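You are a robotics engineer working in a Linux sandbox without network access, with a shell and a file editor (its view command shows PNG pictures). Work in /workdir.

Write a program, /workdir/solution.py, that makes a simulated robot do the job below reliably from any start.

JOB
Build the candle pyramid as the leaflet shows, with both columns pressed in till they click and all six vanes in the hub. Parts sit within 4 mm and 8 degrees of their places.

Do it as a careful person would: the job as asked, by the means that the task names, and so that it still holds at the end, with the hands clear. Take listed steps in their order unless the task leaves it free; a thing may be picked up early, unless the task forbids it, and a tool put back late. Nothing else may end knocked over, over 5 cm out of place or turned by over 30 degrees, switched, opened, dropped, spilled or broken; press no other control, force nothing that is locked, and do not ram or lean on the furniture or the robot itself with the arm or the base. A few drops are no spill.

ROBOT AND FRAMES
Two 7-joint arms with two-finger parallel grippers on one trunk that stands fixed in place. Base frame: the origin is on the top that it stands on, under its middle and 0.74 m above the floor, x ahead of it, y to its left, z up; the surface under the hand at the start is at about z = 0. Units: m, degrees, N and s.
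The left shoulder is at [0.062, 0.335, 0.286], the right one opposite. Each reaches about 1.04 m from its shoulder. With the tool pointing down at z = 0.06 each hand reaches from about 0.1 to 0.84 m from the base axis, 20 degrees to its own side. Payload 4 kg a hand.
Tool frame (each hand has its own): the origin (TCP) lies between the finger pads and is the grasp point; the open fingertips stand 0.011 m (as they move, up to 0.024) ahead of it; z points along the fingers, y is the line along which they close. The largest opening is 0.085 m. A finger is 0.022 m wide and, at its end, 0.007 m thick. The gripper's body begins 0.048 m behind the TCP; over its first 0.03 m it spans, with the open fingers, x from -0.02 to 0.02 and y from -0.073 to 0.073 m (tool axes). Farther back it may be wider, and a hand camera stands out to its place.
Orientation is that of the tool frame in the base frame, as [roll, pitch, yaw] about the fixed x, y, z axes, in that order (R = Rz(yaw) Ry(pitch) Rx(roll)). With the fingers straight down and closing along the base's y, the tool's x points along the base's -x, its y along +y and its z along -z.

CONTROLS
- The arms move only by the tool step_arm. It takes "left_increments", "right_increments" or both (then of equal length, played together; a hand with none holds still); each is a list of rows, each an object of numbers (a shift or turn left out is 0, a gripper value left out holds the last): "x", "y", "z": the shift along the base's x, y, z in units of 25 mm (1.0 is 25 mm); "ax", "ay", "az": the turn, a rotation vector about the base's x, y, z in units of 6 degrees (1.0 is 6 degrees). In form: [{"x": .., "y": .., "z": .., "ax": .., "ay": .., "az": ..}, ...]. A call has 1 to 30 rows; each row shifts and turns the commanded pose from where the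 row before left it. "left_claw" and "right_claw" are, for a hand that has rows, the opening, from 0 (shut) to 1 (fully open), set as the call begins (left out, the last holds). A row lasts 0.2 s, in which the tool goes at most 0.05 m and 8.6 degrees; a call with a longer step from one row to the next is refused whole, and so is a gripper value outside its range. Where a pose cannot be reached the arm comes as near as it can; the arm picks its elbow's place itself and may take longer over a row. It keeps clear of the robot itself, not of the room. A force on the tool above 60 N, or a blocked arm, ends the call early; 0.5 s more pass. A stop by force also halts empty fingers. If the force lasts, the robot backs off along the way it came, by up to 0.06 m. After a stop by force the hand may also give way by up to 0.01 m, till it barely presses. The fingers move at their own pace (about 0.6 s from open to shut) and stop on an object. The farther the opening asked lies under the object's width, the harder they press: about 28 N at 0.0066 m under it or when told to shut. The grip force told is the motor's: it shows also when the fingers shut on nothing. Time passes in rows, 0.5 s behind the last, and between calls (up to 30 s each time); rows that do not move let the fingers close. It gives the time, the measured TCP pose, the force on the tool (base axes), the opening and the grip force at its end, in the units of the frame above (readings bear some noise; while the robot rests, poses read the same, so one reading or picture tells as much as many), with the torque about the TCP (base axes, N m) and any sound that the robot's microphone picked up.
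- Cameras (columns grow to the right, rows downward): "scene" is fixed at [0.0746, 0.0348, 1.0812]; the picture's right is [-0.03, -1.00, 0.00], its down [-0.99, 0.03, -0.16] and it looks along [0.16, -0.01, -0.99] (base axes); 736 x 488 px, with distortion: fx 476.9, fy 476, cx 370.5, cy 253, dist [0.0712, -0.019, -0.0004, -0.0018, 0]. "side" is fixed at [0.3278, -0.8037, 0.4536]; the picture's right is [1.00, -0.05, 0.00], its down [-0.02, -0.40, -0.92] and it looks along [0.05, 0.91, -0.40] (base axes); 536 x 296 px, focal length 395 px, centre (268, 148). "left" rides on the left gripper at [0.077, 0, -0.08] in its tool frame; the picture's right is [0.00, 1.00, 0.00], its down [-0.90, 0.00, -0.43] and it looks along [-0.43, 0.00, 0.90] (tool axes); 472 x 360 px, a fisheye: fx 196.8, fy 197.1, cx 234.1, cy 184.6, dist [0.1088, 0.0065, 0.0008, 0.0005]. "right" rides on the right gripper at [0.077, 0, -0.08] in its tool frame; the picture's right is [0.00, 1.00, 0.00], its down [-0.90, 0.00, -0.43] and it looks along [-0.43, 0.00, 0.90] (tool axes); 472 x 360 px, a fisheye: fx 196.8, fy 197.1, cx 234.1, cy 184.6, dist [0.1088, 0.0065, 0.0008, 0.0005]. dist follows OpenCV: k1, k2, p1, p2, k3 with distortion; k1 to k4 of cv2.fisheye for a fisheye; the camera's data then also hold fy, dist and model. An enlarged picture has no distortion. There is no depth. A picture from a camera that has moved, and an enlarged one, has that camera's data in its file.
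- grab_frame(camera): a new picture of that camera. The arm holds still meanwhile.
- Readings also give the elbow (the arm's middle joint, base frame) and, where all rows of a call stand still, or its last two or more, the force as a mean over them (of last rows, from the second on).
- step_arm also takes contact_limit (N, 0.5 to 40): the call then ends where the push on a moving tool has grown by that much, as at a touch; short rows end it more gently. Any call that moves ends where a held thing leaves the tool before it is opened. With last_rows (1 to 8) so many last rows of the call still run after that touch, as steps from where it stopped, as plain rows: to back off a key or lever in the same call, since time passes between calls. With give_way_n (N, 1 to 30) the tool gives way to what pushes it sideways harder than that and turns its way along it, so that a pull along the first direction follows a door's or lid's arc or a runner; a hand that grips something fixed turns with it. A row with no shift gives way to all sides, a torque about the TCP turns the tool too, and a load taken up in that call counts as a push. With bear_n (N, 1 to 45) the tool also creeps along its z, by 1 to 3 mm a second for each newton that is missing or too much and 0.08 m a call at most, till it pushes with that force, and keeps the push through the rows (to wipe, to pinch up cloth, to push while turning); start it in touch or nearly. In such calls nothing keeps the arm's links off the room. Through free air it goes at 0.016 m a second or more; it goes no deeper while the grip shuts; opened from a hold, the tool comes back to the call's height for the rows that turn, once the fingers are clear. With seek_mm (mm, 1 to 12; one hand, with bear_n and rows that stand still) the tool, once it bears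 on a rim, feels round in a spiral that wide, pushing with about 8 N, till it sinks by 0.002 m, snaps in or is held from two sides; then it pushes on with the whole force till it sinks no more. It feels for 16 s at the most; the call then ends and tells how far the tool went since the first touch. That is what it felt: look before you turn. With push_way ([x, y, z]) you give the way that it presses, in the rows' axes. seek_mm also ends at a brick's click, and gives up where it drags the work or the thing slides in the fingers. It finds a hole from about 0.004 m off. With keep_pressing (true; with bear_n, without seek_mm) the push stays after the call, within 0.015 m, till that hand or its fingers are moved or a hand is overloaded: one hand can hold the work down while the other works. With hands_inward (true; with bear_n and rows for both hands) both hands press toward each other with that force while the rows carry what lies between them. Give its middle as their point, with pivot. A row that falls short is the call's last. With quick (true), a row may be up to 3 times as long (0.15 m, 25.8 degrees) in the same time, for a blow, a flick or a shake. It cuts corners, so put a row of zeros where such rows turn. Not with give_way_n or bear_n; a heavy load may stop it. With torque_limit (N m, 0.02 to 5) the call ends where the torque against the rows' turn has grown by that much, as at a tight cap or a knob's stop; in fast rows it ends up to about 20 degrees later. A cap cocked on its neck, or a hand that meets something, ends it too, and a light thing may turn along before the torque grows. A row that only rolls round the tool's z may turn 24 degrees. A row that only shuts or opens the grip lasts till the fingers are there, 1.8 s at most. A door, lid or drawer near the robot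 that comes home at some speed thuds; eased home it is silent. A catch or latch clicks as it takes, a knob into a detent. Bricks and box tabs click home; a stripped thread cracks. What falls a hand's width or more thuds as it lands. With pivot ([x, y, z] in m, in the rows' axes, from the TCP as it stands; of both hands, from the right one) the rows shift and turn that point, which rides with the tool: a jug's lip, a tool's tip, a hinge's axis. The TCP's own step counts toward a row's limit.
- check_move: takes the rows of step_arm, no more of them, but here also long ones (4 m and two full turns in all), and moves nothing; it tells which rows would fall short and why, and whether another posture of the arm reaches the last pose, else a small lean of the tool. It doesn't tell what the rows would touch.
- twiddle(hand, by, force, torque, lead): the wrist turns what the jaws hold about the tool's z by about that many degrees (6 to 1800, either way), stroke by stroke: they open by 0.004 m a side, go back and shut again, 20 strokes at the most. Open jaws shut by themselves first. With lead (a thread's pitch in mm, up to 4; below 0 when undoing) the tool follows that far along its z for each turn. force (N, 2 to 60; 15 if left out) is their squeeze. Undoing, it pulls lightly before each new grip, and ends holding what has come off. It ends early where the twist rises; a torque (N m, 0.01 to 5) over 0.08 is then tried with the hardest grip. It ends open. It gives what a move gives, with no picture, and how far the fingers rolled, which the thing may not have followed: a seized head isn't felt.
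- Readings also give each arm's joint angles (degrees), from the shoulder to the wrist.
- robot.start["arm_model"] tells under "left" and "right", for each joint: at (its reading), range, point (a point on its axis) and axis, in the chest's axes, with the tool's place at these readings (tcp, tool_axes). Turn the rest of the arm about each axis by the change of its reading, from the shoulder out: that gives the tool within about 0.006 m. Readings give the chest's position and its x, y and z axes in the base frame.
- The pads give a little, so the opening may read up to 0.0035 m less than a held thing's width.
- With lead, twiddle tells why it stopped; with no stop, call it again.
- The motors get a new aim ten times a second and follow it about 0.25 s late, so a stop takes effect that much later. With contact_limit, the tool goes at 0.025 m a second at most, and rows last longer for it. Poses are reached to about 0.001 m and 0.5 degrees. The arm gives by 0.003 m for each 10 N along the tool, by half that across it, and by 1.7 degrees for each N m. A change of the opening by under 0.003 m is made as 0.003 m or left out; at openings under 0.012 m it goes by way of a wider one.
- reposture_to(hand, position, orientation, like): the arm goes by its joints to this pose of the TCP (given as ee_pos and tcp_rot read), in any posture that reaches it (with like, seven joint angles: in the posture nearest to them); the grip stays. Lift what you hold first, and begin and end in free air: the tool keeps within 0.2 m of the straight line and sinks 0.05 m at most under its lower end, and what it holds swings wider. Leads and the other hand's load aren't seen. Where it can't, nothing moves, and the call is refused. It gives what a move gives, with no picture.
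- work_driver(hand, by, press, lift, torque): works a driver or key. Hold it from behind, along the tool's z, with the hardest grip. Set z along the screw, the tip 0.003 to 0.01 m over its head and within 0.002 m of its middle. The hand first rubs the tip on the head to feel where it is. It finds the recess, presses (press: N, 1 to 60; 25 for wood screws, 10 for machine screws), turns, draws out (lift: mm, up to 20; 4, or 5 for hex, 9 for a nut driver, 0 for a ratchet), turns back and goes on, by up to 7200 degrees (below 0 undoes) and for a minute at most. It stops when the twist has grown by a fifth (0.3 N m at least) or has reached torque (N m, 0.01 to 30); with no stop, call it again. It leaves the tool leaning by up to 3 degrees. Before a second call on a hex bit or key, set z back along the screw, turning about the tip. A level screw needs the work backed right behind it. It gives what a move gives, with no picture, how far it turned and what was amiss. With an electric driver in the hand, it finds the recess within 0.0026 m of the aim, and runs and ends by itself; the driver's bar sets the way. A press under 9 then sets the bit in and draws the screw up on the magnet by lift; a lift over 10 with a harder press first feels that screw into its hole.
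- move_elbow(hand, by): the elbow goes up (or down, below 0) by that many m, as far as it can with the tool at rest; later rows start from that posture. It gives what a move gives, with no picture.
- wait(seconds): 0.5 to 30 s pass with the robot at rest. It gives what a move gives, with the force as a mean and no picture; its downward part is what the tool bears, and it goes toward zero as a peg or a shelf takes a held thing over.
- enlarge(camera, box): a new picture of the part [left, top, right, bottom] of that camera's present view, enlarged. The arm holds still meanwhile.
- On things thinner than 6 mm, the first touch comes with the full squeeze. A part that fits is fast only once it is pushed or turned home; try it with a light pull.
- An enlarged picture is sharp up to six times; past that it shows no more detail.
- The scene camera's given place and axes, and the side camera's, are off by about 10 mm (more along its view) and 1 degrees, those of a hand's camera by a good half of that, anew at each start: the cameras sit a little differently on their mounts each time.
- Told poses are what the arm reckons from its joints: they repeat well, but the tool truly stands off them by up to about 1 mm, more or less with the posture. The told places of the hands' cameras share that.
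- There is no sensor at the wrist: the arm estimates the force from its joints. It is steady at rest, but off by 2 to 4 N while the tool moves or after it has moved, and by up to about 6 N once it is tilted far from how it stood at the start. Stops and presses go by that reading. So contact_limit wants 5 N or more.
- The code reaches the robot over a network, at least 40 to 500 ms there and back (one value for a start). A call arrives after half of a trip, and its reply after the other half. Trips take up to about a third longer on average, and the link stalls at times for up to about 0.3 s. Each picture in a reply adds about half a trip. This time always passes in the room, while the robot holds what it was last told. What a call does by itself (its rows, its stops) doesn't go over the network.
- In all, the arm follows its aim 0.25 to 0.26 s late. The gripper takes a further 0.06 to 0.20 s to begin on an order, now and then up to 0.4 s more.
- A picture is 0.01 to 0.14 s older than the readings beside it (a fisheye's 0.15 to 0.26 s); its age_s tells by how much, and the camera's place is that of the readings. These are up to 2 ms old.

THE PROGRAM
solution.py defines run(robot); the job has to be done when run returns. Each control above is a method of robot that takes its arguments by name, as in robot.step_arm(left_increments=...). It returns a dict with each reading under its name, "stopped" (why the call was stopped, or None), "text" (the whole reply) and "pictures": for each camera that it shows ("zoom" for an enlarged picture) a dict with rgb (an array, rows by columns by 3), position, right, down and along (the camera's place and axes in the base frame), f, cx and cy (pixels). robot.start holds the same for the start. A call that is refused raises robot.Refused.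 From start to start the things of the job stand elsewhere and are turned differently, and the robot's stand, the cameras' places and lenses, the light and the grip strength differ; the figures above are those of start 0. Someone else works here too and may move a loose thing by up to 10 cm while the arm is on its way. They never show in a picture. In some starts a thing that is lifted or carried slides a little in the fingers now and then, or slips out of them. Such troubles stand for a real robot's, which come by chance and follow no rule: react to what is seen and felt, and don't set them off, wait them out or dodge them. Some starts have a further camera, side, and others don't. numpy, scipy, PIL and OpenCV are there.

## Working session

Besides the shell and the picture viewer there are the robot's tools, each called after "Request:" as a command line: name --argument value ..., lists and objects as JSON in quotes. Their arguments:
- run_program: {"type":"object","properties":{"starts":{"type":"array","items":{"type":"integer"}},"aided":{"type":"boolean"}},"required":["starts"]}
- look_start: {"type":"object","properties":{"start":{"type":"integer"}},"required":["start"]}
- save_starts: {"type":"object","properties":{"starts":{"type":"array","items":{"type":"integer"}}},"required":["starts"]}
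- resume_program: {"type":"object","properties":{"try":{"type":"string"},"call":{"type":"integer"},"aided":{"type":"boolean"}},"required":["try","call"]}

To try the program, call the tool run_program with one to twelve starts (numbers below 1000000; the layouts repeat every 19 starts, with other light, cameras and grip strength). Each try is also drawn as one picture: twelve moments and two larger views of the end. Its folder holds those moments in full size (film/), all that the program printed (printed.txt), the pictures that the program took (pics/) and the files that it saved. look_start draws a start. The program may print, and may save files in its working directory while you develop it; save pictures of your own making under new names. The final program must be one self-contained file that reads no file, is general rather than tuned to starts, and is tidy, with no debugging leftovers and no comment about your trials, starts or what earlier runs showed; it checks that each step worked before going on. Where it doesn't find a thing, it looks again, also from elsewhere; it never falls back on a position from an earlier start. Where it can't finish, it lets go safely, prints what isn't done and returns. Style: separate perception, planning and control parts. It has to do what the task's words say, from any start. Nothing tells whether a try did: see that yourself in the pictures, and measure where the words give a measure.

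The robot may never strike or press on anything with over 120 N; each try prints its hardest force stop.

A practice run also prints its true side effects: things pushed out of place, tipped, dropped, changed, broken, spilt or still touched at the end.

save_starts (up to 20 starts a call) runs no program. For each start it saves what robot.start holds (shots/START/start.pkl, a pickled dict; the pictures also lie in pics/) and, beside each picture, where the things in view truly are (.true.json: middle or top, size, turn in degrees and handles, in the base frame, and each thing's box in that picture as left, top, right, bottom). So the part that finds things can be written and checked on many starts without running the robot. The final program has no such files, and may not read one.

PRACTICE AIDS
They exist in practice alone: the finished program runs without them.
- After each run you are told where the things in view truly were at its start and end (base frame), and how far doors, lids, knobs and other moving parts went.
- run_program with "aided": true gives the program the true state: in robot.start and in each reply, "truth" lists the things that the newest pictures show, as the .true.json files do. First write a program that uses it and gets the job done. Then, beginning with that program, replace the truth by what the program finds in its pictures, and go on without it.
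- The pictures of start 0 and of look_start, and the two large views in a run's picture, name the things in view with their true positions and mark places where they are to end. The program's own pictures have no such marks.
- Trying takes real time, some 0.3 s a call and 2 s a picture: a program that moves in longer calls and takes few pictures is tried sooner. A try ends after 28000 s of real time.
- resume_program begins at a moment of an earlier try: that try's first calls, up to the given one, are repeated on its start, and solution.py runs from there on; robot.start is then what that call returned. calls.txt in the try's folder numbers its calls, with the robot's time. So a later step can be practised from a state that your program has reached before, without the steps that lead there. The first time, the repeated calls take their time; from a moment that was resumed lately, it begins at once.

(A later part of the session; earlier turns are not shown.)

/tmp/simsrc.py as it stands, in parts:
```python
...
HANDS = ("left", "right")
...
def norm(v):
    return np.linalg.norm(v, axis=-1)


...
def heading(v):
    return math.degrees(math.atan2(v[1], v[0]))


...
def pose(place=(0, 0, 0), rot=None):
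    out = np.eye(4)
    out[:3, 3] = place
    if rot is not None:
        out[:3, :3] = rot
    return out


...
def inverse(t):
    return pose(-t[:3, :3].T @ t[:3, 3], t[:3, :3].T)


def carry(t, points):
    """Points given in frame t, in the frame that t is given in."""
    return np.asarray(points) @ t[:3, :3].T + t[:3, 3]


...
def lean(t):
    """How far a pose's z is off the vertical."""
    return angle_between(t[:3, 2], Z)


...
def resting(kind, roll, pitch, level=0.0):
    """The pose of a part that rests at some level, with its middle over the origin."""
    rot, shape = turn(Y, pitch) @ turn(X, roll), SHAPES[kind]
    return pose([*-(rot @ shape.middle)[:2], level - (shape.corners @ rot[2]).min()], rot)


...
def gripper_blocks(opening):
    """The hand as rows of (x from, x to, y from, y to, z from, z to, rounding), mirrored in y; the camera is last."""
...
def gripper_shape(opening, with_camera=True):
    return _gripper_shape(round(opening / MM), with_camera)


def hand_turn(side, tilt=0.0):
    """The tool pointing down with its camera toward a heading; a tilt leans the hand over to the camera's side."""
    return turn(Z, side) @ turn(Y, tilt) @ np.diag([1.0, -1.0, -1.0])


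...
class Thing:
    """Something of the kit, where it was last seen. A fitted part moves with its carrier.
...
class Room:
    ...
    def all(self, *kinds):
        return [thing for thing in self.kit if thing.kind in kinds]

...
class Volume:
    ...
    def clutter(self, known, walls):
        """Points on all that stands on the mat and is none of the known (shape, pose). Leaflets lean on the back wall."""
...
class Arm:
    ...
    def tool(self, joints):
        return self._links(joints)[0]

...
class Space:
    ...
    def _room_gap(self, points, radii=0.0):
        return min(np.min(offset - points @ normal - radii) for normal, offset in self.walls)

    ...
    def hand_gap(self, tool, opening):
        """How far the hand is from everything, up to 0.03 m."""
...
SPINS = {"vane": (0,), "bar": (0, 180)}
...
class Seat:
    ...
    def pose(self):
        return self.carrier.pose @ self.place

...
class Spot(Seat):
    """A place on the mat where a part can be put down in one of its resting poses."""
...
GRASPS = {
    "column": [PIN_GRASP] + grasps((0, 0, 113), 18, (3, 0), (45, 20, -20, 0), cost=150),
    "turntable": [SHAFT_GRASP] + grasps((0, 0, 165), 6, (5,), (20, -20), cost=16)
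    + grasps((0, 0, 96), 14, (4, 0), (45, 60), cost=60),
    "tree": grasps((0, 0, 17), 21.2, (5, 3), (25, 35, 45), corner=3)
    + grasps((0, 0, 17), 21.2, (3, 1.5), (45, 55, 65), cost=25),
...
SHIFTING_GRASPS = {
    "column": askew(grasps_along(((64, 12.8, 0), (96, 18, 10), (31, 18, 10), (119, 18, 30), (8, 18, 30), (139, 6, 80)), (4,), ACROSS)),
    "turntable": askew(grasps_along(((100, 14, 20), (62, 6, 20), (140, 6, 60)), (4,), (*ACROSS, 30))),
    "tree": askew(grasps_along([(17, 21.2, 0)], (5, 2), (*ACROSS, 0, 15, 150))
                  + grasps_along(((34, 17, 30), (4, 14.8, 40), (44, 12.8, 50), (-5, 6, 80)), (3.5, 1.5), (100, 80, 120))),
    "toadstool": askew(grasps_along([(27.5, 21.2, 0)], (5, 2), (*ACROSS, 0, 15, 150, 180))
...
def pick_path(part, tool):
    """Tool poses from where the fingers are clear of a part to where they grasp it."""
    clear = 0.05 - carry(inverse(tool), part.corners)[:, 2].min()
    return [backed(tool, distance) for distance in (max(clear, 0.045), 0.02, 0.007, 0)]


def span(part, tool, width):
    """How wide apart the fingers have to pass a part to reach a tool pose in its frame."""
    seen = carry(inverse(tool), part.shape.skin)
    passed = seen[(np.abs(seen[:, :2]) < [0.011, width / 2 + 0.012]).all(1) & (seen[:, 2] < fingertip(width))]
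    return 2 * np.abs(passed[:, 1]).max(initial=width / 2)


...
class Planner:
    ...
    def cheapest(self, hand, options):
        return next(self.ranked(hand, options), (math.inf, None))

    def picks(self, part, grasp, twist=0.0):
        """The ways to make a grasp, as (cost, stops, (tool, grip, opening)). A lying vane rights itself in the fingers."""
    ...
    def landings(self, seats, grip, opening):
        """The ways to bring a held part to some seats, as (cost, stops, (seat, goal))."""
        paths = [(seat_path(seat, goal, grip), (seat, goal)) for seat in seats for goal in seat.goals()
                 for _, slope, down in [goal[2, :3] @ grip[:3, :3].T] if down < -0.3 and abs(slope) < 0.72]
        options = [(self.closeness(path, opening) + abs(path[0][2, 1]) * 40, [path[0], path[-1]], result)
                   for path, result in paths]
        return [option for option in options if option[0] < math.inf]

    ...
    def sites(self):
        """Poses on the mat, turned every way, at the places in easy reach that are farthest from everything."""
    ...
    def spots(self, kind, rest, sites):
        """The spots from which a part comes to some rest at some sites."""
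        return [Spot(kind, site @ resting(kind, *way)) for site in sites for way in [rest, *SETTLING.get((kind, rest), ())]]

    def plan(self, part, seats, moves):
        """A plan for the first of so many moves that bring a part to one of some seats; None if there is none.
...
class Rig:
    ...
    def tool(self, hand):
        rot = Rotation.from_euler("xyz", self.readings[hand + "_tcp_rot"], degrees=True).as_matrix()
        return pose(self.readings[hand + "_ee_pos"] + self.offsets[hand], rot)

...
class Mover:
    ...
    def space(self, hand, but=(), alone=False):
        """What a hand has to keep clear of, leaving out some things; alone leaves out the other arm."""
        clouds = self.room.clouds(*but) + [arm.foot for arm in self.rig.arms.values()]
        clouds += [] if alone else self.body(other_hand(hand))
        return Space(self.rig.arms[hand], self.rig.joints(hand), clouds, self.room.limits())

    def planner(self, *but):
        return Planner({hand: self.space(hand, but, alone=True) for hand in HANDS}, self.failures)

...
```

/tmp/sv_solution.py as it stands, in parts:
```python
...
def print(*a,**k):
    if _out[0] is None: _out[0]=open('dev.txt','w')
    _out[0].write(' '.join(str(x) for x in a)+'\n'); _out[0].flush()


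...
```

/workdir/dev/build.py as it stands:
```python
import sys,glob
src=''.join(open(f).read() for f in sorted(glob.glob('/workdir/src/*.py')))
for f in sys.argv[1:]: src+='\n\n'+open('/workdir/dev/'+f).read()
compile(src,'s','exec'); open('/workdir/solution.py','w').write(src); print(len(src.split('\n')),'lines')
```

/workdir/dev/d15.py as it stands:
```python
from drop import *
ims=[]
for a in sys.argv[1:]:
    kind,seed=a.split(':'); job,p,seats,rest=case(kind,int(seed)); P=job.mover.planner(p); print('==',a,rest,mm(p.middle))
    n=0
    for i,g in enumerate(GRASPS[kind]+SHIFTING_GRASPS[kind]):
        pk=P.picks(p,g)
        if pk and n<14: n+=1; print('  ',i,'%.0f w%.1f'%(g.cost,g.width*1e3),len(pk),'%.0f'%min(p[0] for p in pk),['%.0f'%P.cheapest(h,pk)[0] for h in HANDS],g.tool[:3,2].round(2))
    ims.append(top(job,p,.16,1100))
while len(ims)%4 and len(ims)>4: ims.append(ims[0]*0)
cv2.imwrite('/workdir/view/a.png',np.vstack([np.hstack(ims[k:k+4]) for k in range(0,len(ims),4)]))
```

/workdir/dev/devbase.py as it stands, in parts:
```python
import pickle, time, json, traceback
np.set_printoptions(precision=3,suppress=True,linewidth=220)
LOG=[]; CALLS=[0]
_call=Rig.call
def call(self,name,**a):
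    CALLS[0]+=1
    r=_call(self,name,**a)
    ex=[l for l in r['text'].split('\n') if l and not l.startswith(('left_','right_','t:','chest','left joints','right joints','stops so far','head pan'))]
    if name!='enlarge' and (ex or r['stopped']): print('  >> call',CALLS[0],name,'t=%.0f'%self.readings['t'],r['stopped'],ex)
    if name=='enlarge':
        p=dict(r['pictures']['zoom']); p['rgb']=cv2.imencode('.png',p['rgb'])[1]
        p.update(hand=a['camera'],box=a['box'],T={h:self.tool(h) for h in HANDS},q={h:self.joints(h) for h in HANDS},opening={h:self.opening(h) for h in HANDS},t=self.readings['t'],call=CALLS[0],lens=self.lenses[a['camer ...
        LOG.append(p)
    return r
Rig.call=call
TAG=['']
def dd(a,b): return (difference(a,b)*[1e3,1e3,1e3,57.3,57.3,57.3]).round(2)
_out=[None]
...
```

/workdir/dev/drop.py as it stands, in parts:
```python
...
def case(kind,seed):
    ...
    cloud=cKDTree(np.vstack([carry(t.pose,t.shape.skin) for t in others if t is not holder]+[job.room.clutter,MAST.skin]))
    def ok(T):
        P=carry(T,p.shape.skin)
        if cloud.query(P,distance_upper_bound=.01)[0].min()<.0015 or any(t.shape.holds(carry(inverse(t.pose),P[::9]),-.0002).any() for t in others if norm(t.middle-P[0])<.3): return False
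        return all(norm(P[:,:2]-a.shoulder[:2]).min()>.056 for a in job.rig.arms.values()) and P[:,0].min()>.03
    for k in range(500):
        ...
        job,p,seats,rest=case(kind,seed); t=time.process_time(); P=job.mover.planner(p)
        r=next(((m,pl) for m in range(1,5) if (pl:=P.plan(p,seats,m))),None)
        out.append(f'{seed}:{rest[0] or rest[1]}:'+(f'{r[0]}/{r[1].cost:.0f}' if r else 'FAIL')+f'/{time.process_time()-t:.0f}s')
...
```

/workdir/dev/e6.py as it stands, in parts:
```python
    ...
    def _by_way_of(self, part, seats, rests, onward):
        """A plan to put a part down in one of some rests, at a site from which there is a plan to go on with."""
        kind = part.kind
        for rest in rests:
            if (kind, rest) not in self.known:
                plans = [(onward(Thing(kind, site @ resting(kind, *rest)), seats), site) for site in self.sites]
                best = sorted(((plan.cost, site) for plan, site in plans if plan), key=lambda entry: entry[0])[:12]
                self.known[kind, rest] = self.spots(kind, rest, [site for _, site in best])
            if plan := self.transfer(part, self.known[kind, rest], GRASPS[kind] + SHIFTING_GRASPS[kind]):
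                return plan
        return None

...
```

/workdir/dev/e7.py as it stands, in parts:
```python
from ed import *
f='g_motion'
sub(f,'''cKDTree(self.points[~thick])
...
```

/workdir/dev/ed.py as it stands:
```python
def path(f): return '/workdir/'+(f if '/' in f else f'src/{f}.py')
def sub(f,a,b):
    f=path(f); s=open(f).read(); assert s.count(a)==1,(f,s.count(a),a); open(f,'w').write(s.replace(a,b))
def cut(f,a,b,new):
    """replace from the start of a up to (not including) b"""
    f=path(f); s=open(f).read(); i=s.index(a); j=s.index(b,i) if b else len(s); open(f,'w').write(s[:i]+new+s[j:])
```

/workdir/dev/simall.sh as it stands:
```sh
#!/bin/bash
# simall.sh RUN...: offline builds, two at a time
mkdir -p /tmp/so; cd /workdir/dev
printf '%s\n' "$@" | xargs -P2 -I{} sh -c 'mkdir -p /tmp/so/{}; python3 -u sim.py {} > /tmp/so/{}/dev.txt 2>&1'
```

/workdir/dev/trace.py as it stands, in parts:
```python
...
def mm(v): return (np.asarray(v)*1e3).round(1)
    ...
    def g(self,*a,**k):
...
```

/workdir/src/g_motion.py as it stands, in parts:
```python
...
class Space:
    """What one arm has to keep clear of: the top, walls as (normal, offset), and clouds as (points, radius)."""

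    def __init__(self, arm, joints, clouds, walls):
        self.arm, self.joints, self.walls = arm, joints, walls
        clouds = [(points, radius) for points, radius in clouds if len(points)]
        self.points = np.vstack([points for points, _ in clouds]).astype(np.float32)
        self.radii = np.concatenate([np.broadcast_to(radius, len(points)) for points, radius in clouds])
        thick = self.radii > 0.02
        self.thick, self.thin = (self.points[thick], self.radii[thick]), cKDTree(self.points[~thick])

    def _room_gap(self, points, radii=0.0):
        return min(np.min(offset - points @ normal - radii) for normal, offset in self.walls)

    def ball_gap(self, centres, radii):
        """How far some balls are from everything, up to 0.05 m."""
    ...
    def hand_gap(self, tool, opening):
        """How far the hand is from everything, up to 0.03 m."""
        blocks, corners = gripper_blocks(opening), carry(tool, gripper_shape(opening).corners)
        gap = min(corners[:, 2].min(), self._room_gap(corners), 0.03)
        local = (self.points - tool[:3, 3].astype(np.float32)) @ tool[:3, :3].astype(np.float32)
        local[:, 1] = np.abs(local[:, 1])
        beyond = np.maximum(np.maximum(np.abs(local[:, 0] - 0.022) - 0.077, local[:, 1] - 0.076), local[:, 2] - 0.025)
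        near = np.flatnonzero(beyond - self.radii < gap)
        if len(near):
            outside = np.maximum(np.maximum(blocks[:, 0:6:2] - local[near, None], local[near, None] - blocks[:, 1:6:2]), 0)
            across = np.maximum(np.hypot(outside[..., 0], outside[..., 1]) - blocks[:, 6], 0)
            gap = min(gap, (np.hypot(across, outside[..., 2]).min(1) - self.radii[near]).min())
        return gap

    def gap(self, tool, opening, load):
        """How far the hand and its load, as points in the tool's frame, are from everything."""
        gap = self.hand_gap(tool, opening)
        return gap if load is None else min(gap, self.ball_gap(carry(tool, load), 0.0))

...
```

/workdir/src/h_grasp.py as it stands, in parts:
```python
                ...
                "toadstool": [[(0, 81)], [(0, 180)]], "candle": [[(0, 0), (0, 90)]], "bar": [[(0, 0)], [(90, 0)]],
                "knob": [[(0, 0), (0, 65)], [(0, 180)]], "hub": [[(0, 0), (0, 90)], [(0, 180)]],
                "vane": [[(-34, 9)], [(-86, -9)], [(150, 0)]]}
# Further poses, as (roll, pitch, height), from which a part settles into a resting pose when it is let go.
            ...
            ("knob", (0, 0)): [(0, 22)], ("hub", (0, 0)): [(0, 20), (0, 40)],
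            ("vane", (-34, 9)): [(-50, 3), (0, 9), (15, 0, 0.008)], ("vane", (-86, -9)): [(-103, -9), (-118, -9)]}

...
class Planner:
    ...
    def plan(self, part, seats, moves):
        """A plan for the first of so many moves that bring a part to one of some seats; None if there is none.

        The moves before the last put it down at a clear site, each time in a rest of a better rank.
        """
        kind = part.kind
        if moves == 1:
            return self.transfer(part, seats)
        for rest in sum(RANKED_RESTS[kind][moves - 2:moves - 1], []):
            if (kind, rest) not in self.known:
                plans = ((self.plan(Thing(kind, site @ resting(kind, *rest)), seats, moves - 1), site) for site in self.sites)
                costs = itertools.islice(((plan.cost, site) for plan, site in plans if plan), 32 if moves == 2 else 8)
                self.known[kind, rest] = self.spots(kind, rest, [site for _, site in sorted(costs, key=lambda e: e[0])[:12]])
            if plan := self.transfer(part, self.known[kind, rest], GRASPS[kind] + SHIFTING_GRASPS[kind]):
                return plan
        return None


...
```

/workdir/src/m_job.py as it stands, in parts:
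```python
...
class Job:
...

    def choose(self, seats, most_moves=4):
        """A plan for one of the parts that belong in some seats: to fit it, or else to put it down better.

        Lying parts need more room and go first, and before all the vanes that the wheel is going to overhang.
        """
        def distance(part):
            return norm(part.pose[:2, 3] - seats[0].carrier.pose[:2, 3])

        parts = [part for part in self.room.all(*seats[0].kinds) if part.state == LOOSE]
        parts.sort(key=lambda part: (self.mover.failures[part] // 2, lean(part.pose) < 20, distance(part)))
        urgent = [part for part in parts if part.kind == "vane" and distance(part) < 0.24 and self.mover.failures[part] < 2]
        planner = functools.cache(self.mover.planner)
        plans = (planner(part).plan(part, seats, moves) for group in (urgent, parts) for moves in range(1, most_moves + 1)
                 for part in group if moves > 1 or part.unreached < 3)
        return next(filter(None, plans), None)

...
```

View /workdir/view/a.png

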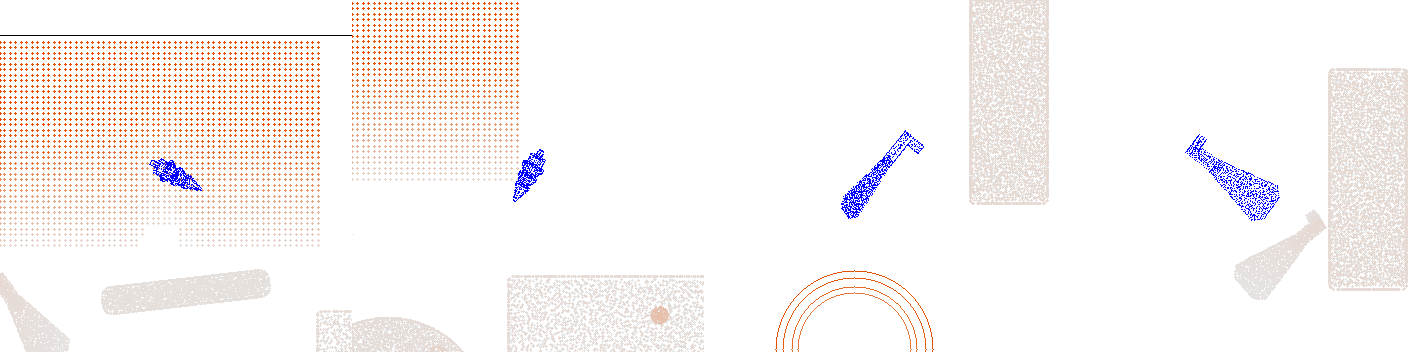

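```bash
cd /workdir/dev && pkill -f drop.py; cat > d16.py <<'E'
from drop import *
job,p,seats,rest=case('vane',3); P=job.mover.planner(p)
G=GRASPS['vane']+SHIFTING_GRASPS['vane']
site=P.sites[0]; print(mm(site[:3,3]))
peg=[g for g in G if abs(g.tool[0,1])>.5]
for way in [(134,0),(150,6),(164,0),(90,-9)]:
    t=Thing('vane',site@resting('vane',*way))
    print('pick',way,[(i,round(180-lean(t.pose@g.tool))) for i,g in enumerate(peg) if P.picks(t,g)])
for way in [(-86,-9),(-103,-9),(-118,-9),(-125,-9),(15,0,.008),(25,0,.008),(0,9),(150,0)]:
    S=[Spot('vane',site@resting('vane',*way))]
    print('land',way,[(i,round(180-lean(S[0].pose@g.tool))) for i,g in enumerate(peg) if P.landings(S,inverse(g.tool),g.release)])
E
python3 d16.py
```

```text
[360. 340.   1.]
pick (134, 0) [(0, 44), (1, 29), (2, 14), (3, 1), (21, 16), (22, 1), (23, 14), (24, 29), (25, 44)]
pick (150, 6) [(0, 60), (1, 45), (2, 31), (3, 16), (4, 6), (20, 16), (21, 6), (22, 16), (23, 31), (24, 45)]
pick (164, 0) [(1, 59), (2, 44), (3, 29), (4, 14), (5, 1), (19, 16), (20, 1), (21, 14), (22, 29), (23, 44)]
pick (90, -9) []
land (-86, -9) []
land (-103, -9) [(9, 33), (10, 19), (11, 9), (12, 16), (13, 16), (14, 9), (15, 19), (16, 33)]
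land (-118, -9) [(7, 48), (8, 33), (9, 19), (10, 9), (11, 16), (14, 16), (15, 9), (16, 19), (17, 33)]
land (-125, -9) [(6, 55), (7, 41), (8, 26), (9, 13), (10, 10), (11, 22), (14, 22), (15, 10), (16, 13), (17, 26), (18, 41)]
land (15, 0, 0.008) []
land (25, 0, 0.008) []
land (0, 9) []
land (150, 0) [(0, 60), (1, 45), (2, 30), (3, 15), (4, 0), (5, 15), (20, 15), (21, 0), (22, 15), (23, 30), (24, 45)]
```

```bash
cd /workdir/dev && cat > d16.py <<'E'
from drop import *
job,p,seats,rest=case('vane',3); P=job.mover.planner(p)
G=GRASPS['vane']+SHIFTING_GRASPS['vane']
peg=[g for g in G if abs(g.tool[0,1])>.5]
print([mm(s[:2,3]) for s in P.sites[::8]])
for site in P.sites[:16:2]:
  for way in [(134,0),(150,6)]:
    t=Thing('vane',site@resting('vane',*way))
    print(round(heading(site[:3,0])),'pick',way,[(i,round(180-lean(t.pose@g.tool)),[h[0] for h in HANDS if P.cheapest(h,pk)[1]]) for i,g in enumerate(peg) if 4<i<21 and (pk:=P.picks(t,g))])
t=Thing('vane',P.sites[0]@resting('vane',134,0))
for i in (3,4,5,6,7):
    w=t.pose@peg[i].tool; print(i,mm(span(t,peg[i].tool,peg[i].width)),mm(w[:3,3]),[mm(P.spaces['left'].hand_gap(x,.0158)) for x in pick_path(t,w)],mm(carry(w,gripper_shape(.0158).corners)[:,2].min()))
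E
python3 d16.py
```

```text
[array([360., 340.]), array([ 540., -280.]), array([400.,  80.]), array([ 540., -420.])]
0 pick (134, 0) []
0 pick (150, 6) [(20, 16, [])]
90 pick (134, 0) [(5, 31, []), (20, 31, [])]
90 pick (150, 6) [(5, 16, ['r']), (6, 31, []), (19, 31, []), (20, 16, ['r'])]
180 pick (134, 0) [(5, 31, ['l', 'r']), (19, 46, ['l', 'r']), (20, 31, ['l', 'r'])]
180 pick (150, 6) [(5, 16, ['l', 'r']), (6, 31, ['l', 'r']), (17, 60, ['l', 'r']), (18, 45, ['l', 'r']), (19, 31, ['l', 'r']), (20, 16, ['l', 'r'])]
-90 pick (134, 0) [(5, 31, ['l']), (6, 46, []), (18, 61, []), (19, 46, []), (20, 31, ['l'])]
-90 pick (150, 6) [(5, 16, ['l']), (6, 31, ['l']), (7, 45, []), (17, 60, []), (18, 45, []), (19, 31, ['l']), (20, 16, ['l'])]
0 pick (134, 0) [(20, 31, ['l', 'r'])]
0 pick (150, 6) [(19, 31, ['l', 'r']), (20, 16, ['l', 'r'])]
90 pick (134, 0) [(5, 31, ['l', 'r']), (19, 46, ['l']), (20, 31, ['l', 'r'])]
90 pick (150, 6) [(5, 16, ['r']), (6, 31, ['l', 'r']), (7, 45, ['l']), (17, 60, ['l']), (18, 45, ['l']), (19, 31, ['l', 'r']), (20, 16, ['r'])]
180 pick (134, 0) [(5, 31, ['r']), (20, 31, ['r'])]
180 pick (150, 6) [(5, 16, ['r']), (6, 31, ['r']), (19, 31, ['r']), (20, 16, ['r'])]
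-90 pick (134, 0) []
-90 pick (150, 6) [(20, 16, [])]
3 7.8 [317.7 347.9  37.7] [np.float64(30.0), np.float64(30.0), np.float64(20.2), np.float64(13.2)] 13.2
4 7.8 [317.7 352.4  35.8] [np.float64(-10.8), np.float64(-3.9), np.float64(-0.3), np.float64(1.6)] 10.2
5 7.8 [317.7 356.4  32.5] [np.float64(-70.2), np.float64(-57.3), np.float64(-50.6), np.float64(-47.0)] 7.5
6 7.8 [317.7 359.7  28. ] [np.float64(-128.1), np.float64(-110.1), np.float64(-100.8), np.float64(-95.8)] 5.3
7 7.8 [317.7 364.1  24.6] [np.float64(-170.0), np.float64(-148.2), np.float64(-136.8), np.float64(-130.7)] -23.2
```

```bash
cd /workdir/dev && python3 - <<'E'
from ed import *
sub('h_grasp','[(-86, -9)], [(150, 0)]]}','[(-86, -9)], [(164, 0)], [(134, 0)]]}')
sub('h_grasp','''("vane", (-86, -9)): [(-103, -9), (-118, -9)]}''','''("vane", (-86, -9)): [(-103, -9), (-118, -9)],
            ("vane", (164, 0)): [(180, 0)], ("vane", (134, 0)): [(118, 0)]}''')
sub('m_job','most_moves=4','most_moves=5')
sub('dev/drop.py','range(1,5)','range(1,6)')
sub('dev/drop.py','''        return all(norm(P''','''        if flat.query(P[::5,:2])[0].min()<.004: return False
        return all(norm(P''')
sub('dev/drop.py','''    def ok(T):''','''    flat=cKDTree(job.room.clutter[:,:2])
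    def ok(T):''')
E
(timeout 560 python3 drop.py vane 12 > /tmp/dv.txt 2>&1 &) ; timeout 280 python3 drop.py candle 24;  timeout 280 python3 drop.py knob 25; cat /tmp/dv.txt
```

```text
0:90:2/70/27s 1:90:1/140/1s 2:90:2/174/28s 3:90:2/124/24s 4:90:2/96/31s 5:90:2/192/31s 6:90:2/87/28s 7:90:2/118/30s 8:90:2/104/36s 9:90:1/172/1s 10:90:1/125/1s 11:90:2/200/34s 12:90:1/157/1s 0:0:1/117/7s 0:-34:1/261/1s 1:-86:2/141/24s 2:90:FAIL/62s 3:134:4/73/83s 4:150:4/90/37s 5:164:3/106/32s 6:-34:1/234/1s 7:-86:2/345/25s 8:90:FAIL/59s 9:134:4/110/58s 10:150:4/73/54s 11:164:3/103/43s 
```

```bash
cd /workdir/dev && cat > d17.py <<'E'
from drop import *
import cProfile,pstats,signal
job,p,seats,rest=case(sys.argv[1],int(sys.argv[2])); P=job.mover.planner(p); print(len(P.spaces['left'].points),len(GRASPS[p.kind]+SHIFTING_GRASPS[p.kind]))
def h(*a): raise KeyboardInterrupt
signal.signal(signal.SIGALRM,h); signal.alarm(60)
pr=cProfile.Profile(); pr.enable()
try:
    for m in range(1,6):
        t=time.process_time(); pl=P.plan(p,seats,m); print(m,pl and pl.cost,'%.1f'%(time.process_time()-t))
        if pl: break
except KeyboardInterrupt: pass
pr.disable(); pstats.Stats(pr).sort_stats('cumtime').print_stats(16)
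E
(python3 d17.py candle 2 > /tmp/a.txt &); python3 d17.py knob 1 | cut -c1-150 | grep -v '^$'; cut -c1-150 /tmp/a.txt | grep -v '^$'
```

```text
82467 94
1 None 0.4
2 None 57.7
         19061546 function calls (18785240 primitive calls) in 59.999 seconds
   Ordered by: cumulative time
   List reduced from 224 to 16 due to restriction <16>
   ncalls  tottime  percall  cumtime  percall filename:lineno(function)
     68/3    0.002    0.000   60.000   20.000 /tmp/simsrc.py:1856(plan)
       68    0.016    0.000   59.968    0.882 /tmp/simsrc.py:1815(transfer)
232375/366    0.083    0.000   56.498    0.154 {built-in method builtins.sorted}
       56    0.000    0.000   56.497    1.009 /tmp/simsrc.py:1867(<genexpr>)
       67    0.001    0.000   56.497    0.843 /tmp/simsrc.py:1866(<genexpr>)
    23080    0.152    0.000   42.253    0.002 /tmp/simsrc.py:1757(closeness)
    41388   38.323    0.001   42.097    0.001 /tmp/simsrc.py:1323(hand_gap)
      883    0.460    0.001   40.978    0.046 /tmp/simsrc.py:1775(picks)
      660    0.005    0.000   13.084    0.020 /tmp/simsrc.py:1772(cheapest)
     1096    0.002    0.000   13.077    0.012 /tmp/simsrc.py:1770(<genexpr>)
      660    0.001    0.000   13.076    0.020 {built-in method builtins.next}
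     1096    0.019    0.000   13.075    0.012 /tmp/simsrc.py:1195(cheapest_first)
    10219    0.015    0.000   13.027    0.001 /tmp/simsrc.py:1769(<lambda>)
    10219    0.482    0.000   13.011    0.001 /tmp/simsrc.py:1342(posture)
      408    0.002    0.000    7.302    0.018 /tmp/simsrc.py:1807(_landing)
215388/171156    0.102    0.000    6.774    0.000 {built-in method builtins.min}
76110 95
1 None 0.1
2 173.8968526719084 34.1
         6373717 function calls (6320917 primitive calls) in 34.290 seconds
   Ordered by: cumulative time
   List reduced from 223 to 16 due to restriction <16>
   ncalls  tottime  percall  cumtime  percall filename:lineno(function)
     66/2    0.002    0.000   34.290   17.145 /tmp/simsrc.py:1856(plan)
       67    0.007    0.000   34.258    0.511 /tmp/simsrc.py:1815(transfer)
51445/7361    0.020    0.000   28.963    0.004 {built-in method builtins.sorted}
       39    0.000    0.000   28.959    0.743 /tmp/simsrc.py:1867(<genexpr>)
       66    0.001    0.000   28.959    0.439 /tmp/simsrc.py:1866(<genexpr>)
    10756    0.140    0.000   28.697    0.003 /tmp/simsrc.py:1757(closeness)
    21029   25.698    0.001   28.555    0.001 /tmp/simsrc.py:1323(hand_gap)
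      544    0.249    0.000   24.329    0.045 /tmp/simsrc.py:1775(picks)
      175    0.002    0.000    7.407    0.042 /tmp/simsrc.py:1807(_landing)
       53    0.033    0.001    7.008    0.132 /tmp/simsrc.py:1799(landings)
      432    0.002    0.000    2.909    0.007 /tmp/simsrc.py:1772(cheapest)
      432    0.000    0.000    2.906    0.007 {built-in method builtins.next}
      632    0.001    0.000    2.906    0.005 /tmp/simsrc.py:1770(<genexpr>)
      632    0.006    0.000    2.905    0.005 /tmp/simsrc.py:1195(cheapest_first)
     4012    0.005    0.000    2.887    0.001 /tmp/simsrc.py:1769(<lambda>)
     4012    0.115    0.000    2.883    0.001 /tmp/simsrc.py:1342(posture)
```

```bash
cd /workdir/dev && python3 - <<'E'
from ed import *
sub('g_motion','''        thick = self.radii > 0.02
        self.thick, self.thin = (self.points[thick], self.radii[thick]), cKDTree(self.points[~thick])
''','''        thick = self.radii > 0.02
        self.thick, self.thin = (self.points[thick], self.radii[thick]), cKDTree(self.points[~thick])
        cubes = np.floor(self.points / self.CUBE)
        _, first, self.cube_of = np.unique(cubes @ [1, 256, 256 ** 2], return_index=True, return_inverse=True)
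        self.cube_middles, self.cube_radii = (cubes[first] + 0.5) * self.CUBE, np.zeros(len(first))
        np.maximum.at(self.cube_radii, self.cube_of, self.radii + 0.87 * self.CUBE)
''')
sub('g_motion','''and clouds as (points, radius)."""

''','''and clouds as (points, radius)."""

    CUBE = 0.015

''')
cut('g_motion','''        local = (self.points - tool[:3, 3].astype(np.float32))''','''    def gap(self, tool''','''
        def gaps(points, radii):
            local = (points - tool[:3, 3]) @ tool[:3, :3]
            local[:, 1] = np.abs(local[:, 1])
            outside = np.maximum(np.maximum(blocks[:, 0:6:2] - local[:, None], local[:, None] - blocks[:, 1:6:2]), 0)
            across = np.maximum(np.hypot(outside[..., 0], outside[..., 1]) - blocks[:, 6], 0)
            return np.hypot(across, outside[..., 2]).min(1) - radii

        beyond = (np.abs(carry(inverse(tool), self.cube_middles) - [0.022, 0, -0.117]) - [0.077, 0.076, 0.143]).max(1)
        near = beyond - self.cube_radii < gap
        if gap > 0 and near.any():
            least = gaps(self.cube_middles[near], self.cube_radii[near])
            near[near] = least < min(gap, least.min() + 1.74 * self.CUBE)
            chosen = np.flatnonzero(near[self.cube_of])
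            gap = gaps(self.points[chosen], self.radii[chosen]).min(initial=gap)
        return gap

''')
sub('h_grasp','''                plans = ((self.plan(Thing(kind, site @ resting(kind, *rest)), seats, moves - 1), site) for site in self.sites)
''','''                sites = self.sites[::1 if kind in SPINS or rest[1] % 180 else 8]
                plans = ((self.plan(Thing(kind, site @ resting(kind, *rest)), seats, moves - 1), site) for site in sites)
''')
E
cat > d18.py <<'E'
from drop import *
job,p,seats,rest=case('knob',1); S=job.mover.space('left')
def old(self,tool,opening):
        blocks, corners = gripper_blocks(opening), carry(tool, gripper_shape(opening).corners)
        gap = min(corners[:, 2].min(), self._room_gap(corners), 0.03)
        local = (self.points - tool[:3, 3].astype(np.float32)) @ tool[:3, :3].astype(np.float32)
        local[:, 1] = np.abs(local[:, 1])
        beyond = np.maximum(np.maximum(np.abs(local[:, 0] - 0.022) - 0.077, local[:, 1] - 0.076), local[:, 2] - 0.025)
        near = np.flatnonzero(beyond - self.radii < gap)
        if len(near):
            outside = np.maximum(np.maximum(blocks[:, 0:6:2] - local[near, None], local[near, None] - blocks[:, 1:6:2]), 0)
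            across = np.maximum(np.hypot(outside[..., 0], outside[..., 1]) - blocks[:, 6], 0)
            gap = min(gap, (np.hypot(across, outside[..., 2]).min(1) - self.radii[near]).min())
        return gap
rng=np.random.default_rng(0); Ts=[pose(rng.uniform([.15,-.4,.03],[.6,.4,.2]),hand_turn(rng.uniform(0,360),rng.uniform(-45,45))) for _ in range(2000)]
t=time.time(); a=np.array([old(S,T,.02) for T in Ts]); t1=time.time(); b=np.array([S.hand_gap(T,.02) for T in Ts]); print(t1-t,time.time()-t1,np.abs(a-b)[a>0].max(),(b[a<=0]>0).sum(),len(S.cube_radii))
t=time.time(); job.mover.space('left'); print(time.time()-t)
E
python3 d18.py; python3 d15.py knob:1 vane:2
```

```text
5.682662010192871 2.4439258575439453 3.033669366409031e-08 0 6604
0.03231024742126465
== knob:1 (0, 65) [ 49.6 -32.    9.7]
   67 69 w18.8 1 46 ['114', 'inf'] [-0.94  0.    0.34]
== vane:2 (90, -9) [217.5 306.7  11.6]
   58 0 w9.4 2 25 ['inf', '126'] [ 0. -1. -0.]
   63 10 w9.4 2 18 ['inf', '118'] [ 0. -1. -0.]
   64 30 w9.4 2 34 ['45', '95'] [ 0.42 -0.91 -0.  ]
   68 30 w9.4 2 25 ['inf', '127'] [ 0. -1. -0.]
   73 40 w9.4 2 18 ['inf', '120'] [ 0. -1. -0.]
   75 60 w9.4 2 34 ['62', '101'] [ 0.42 -0.91 -0.  ]
```

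```bash
cd /workdir/dev && cat > d16.py <<'E'
from drop import *
job,p,seats,rest=case('vane',2); P=job.mover.planner(p)
for m in range(1,6):
    t=time.process_time(); pl=P.plan(p,seats,m); print(m,pl and pl.cost,'%.1f'%(time.process_time()-t),{k[1]:len(v) for k,v in P.known.items() if k[0]=='vane'})
G=GRASPS['vane']+SHIFTING_GRASPS['vane']
for way in [(134,0),(118,0),(110,0),(110,-5)]:
    S=[Spot('vane',s@resting('vane',*way)) for s in P.sites[8:16]]
    print(way,[(i,len(P.landings(S,inverse(G[i].tool),G[i].release))) for i in (58,63,64,68,73,75)])
E
python3 d16.py
```

```text
1 None 0.1 {}
2 None 18.7 {(-34, 9): 48}
3 None 6.0 {(-34, 9): 48, (-86, -9): 24}
4 None 6.7 {(-34, 9): 48, (-86, -9): 24, (164, 0): 16}
5 None 5.2 {(-34, 9): 48, (-86, -9): 24, (164, 0): 16, (134, 0): 16}
(134, 0) [(58, 0), (63, 0), (64, 0), (68, 0), (73, 0), (75, 0)]
(118, 0) [(58, 3), (63, 3), (64, 0), (68, 4), (73, 4), (75, 0)]
(110, 0) [(58, 3), (63, 3), (64, 4), (68, 4), (73, 4), (75, 4)]
(110, -5) [(58, 0), (63, 3), (64, 0), (68, 0), (73, 4), (75, 0)]
```

```bash
cd /workdir/dev && python3 - <<'E'
from ed import *
sub('h_grasp','[(118, 0)]}','[(110, 0)]}')
sub('h_grasp','''                costs = itertools.islice(((plan.cost, site) for plan, site in plans if plan), 32 if moves == 2 else 8)
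                self.known[kind, rest] = self.spots(kind, rest, [site for _, site in sorted(costs, key=lambda e: e[0])[:12]])
''','''                best = sorted(((plan.cost, site) for plan, site in plans if plan), key=lambda entry: entry[0])[:12]
                self.known[kind, rest] = self.spots(kind, rest, [site for _, site in best])
''')
sub('dev/drop.py','P[:,0].min()>.03','P[:,0].min()>.1')
E
cat > dropall.sh <<'E'
#!/bin/bash
cd /workdir/dev; mkdir -p /tmp/dr
printf '%s\n' "$@" | xargs -P2 -I{} sh -c 'a={}; python3 drop.py $(echo $a | tr : " ") > /tmp/dr/$a.txt 2>&1'
for a in "$@"; do echo $a; cat /tmp/dr/$a.txt; done
E
chmod +x dropall.sh; ./dropall.sh vane:18 knob:20 candle:20:13 hub:12 column:12 turntable:12 bar:12 toadstool:12 tree:12:24 > /tmp/drall.txt 2>&1; cat /tmp/drall.txt
```

```text
Still running in the background as job /tmp/bash_jobs.1000/8ca011913db0 (pid 6821).
```

```bash
cat /tmp/drall.txt
```

```text
vane:18
0:-34:1/261/1s 1:-86:3/182/30s 2:90:5/182/55s 3:134:4/70/46s 4:150:4/124/37s 5:164:3/106/25s 6:-34:1/234/1s 7:-86:2/345/14s 8:90:5/212/49s 9:134:5/307/55s 10:150:4/73/45s 11:164:3/111/33s 12:-34:1/183/1s 13:-86:3/235/27s 14:90:5/106/63s 15:134:4/152/44s 16:150:4/97/52s 17:164:FAIL/56s 
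knob:20
0:0:1/117/4s 1:65:1/179/1s 2:110:2/217/11s 3:150:FAIL/38s 4:180:FAIL/45s 5:0:1/133/2s 6:65:1/194/0s 7:110:2/136/12s 8:150:2/306/15s 9:180:FAIL/39s 10:0:1/103/5s 11:65:2/172/12s 12:110:FAIL/40s 13:150:2/277/14s 14:180:FAIL/39s 15:0:1/88/2s 16:65:1/166/2s 17:110:2/170/13s 18:150:FAIL/45s 19:180:FAIL/43s 
candle:20:13
13:90:2/105/7s 14:90:2/89/6s 15:90:2/88/8s 16:90:2/104/6s 17:90:2/347/3s 18:90:2/188/6s 19:90:1/207/0s 20:90:2/93/9s 21:90:FAIL/7s 22:90:2/133/5s 23:90:2/132/6s 24:90:2/93/8s 25:90:2/96/9s 26:90:2/233/6s 27:90:2/178/5s 28:90:2/179/6s 29:90:2/287/8s 30:90:FAIL/7s 31:90:2/147/5s 32:90:1/133/0s 
hub:12
0:0:1/63/0s 1:90:2/284/5s 2:180:2/136/13s 3:0:1/65/0s 4:90:2/128/5s 5:180:2/224/14s 6:0:1/38/0s 7:90:2/114/4s 8:180:2/272/17s 9:0:1/71/1s 10:90:1/116/0s 11:180:2/171/13s 
column:12
0:90:2/196/3s 1:90:1/241/0s 2:90:2/108/3s 3:90:FAIL/4s 4:90:1/247/1s 5:90:2/128/3s 6:90:1/229/0s 7:90:2/154/4s 8:90:2/136/3s 9:90:2/105/2s 10:90:2/105/3s 11:90:1/248/0s 
turntable:12
0:102:2/139/2s 1:30:1/25/0s 2:102:2/82/1s 3:30:1/63/0s 4:102:1/151/0s 5:30:1/51/1s 6:102:2/80/5s 7:30:1/49/0s 8:102:FAIL/5s 9:30:1/24/0s 10:102:1/169/0s 11:30:1/23/0s 
bar:12
0:0:2/169/2s 1:90:2/175/2s 2:0:1/97/0s 3:90:2/188/1s 4:0:FAIL/11s 5:90:2/200/2s 6:0:2/128/2s 7:90:2/124/2s 8:0:1/55/0s 9:90:2/140/2s 10:0:1/60/0s 11:90:2/135/2s 
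toadstool:12
0:81:2/213/9s 1:158:2/220/12s 2:81:1/275/2s 3:158:2/146/11s 4:81:2/242/8s 5:158:2/128/12s 6:81:1/143/3s 7:158:2/238/12s 8:81:FAIL/20s 9:158:2/121/13s 10:81:1/213/1s 11:158:2/240/15s 
tree:12:24
24:102:2/113/6s 25:78:1/221/1s 26:0:1/204/3s 27:102:2/332/7s 28:78:1/196/2s 29:0:1/166/2s 30:102:FAIL/8s 31:78:1/200/1s 32:0:1/120/2s 33:102:2/111/10s 34:78:1/285/1s 35:0:2/397/13s 
```

```bash
cd /workdir/dev && python3 d15.py knob:3 knob:4 knob:9 knob:12 knob:14 vane:17 candle:21 candle:30 column:3 turntable:8 bar:4 toadstool:8 | cut -c1-90 | awk '/^==/{n=0} n++<5'
```

```text
== knob:3 (0, 150) [ 169.  -203.9    8.6]
   27 61 w18.8 2 26 ['136', '62'] [-0.94  0.    0.34]
   29 32 w18.8 2 25 ['128', 'inf'] [-0.77  0.    0.64]
   30 82 w18.8 3 31 ['171', 'inf'] [-0.77  0.    0.64]
   31 82 w18.8 2 33 ['103', '77'] [-0.77  0.    0.64]
== knob:4 (0, 180) [ 237.5 -430.5    8.5]
   32 77 w18.8 4 39 ['inf', 'inf'] [-0.77  0.    0.64]
   34 52 w18.8 4 36 ['inf', 'inf'] [-0.42  0.    0.91]
   37 97 w18.8 2 37 ['inf', 'inf'] [-0.42  0.    0.91]
   42 117 w18.8 4 56 ['inf', 'inf'] [-0.  0.  1.]
== knob:9 (0, 180) [ 167.3 -436.3    8.5]
   32 77 w18.8 26 37 ['128', '60'] [-0.77  0.    0.64]
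   34 52 w18.8 34 31 ['159', '70'] [-0.42  0.    0.91]
   37 97 w18.8 34 21 ['152', '62'] [-0.42  0.    0.91]
   39 72 w18.8 35 15 ['inf', 'inf'] [-0.  0.  1.]
== knob:12 (0, 110) [ 199.1 -199.4    9.1]
== knob:14 (0, 180) [ 773.7 -337.6    8.5]
== vane:17 (164, 0) [218.1 610.2   8.7]
== candle:21 (0, 90) [ 651.3 -139.7    7. ]
== candle:30 (0, 90) [ 397.  -359.3    7. ]
== column:3 (0, 90) [ 459.9 -203.     9.2]
== turntable:8 (0, 102) [ 696.8 -248.9   23.4]
   44 86 w6.0 2 58 ['inf', 'inf'] [-0.94  0.   -0.34]
== bar:4 (0, 0) [516.6 -25.6   5. ]
== toadstool:8 (0, 81) [ 411.8 -402.8    9. ]
```

View /workdir/view/a.png

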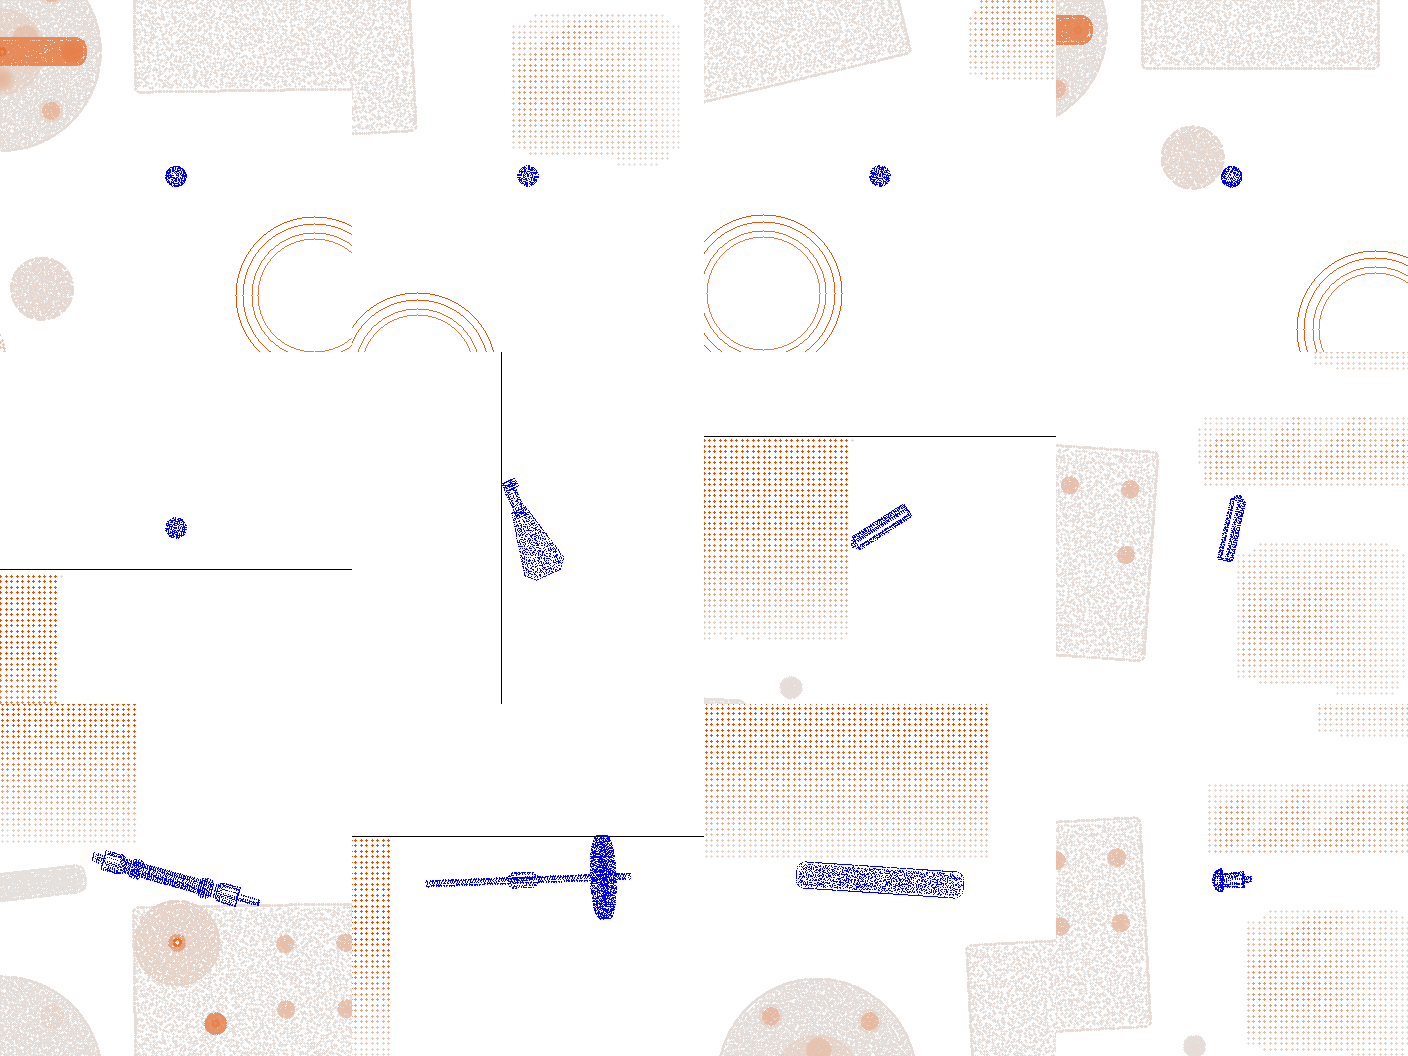

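```bash
cd /workdir/dev && python3 - <<'E'
from ed import *
sub('h_grasp','"knob": [[(0, 0), (0, 65)], [(0, 180)]]','"knob": [[(0, 0), (0, 65)], [(0, 115)], [(0, 180)]]')
E
timeout 570 ./simall.sh 018_start32 018_start33; python3 sm.py /tmp/so/018_start32; python3 sm.py /tmp/so/018_start33; grep -h settled /tmp/so/018_start3[23]/dev.txt
```

```text
018_start32: colR colR turR toaR !turR treR !turR >treR treL 
   [c176 the left hand found no way to the tree.] treL 
   [c178 the left hand found no way to the tree.] treL canR canR canR canR barL knoL knoR hubR vanL vanL vanL vanL vanL >vanL vanL 
   The pyramid is built. 
   END t 1122 cpu 115
018_start33: colR colR turR treR !turR toaR !turR treR canR canR canR canR barR knoR knoR hubL vanR >vanR vanR vanL vanL vanR >vanR >vanL vanR 
   The pyramid is built. 
   END t 1173 cpu 184
 settled to (0, 99)
 settled to (-34, 9)
 settled to (164, 0)
 settled to (-86, -9)
 settled to (-34, 9)
```

```bash
cd /workdir && ls dev/resume.txt 2>/dev/null; python3 dev/build.py devbase.py trace.py && cp -r src /tmp/src_019
```

```text
2905 lines
```

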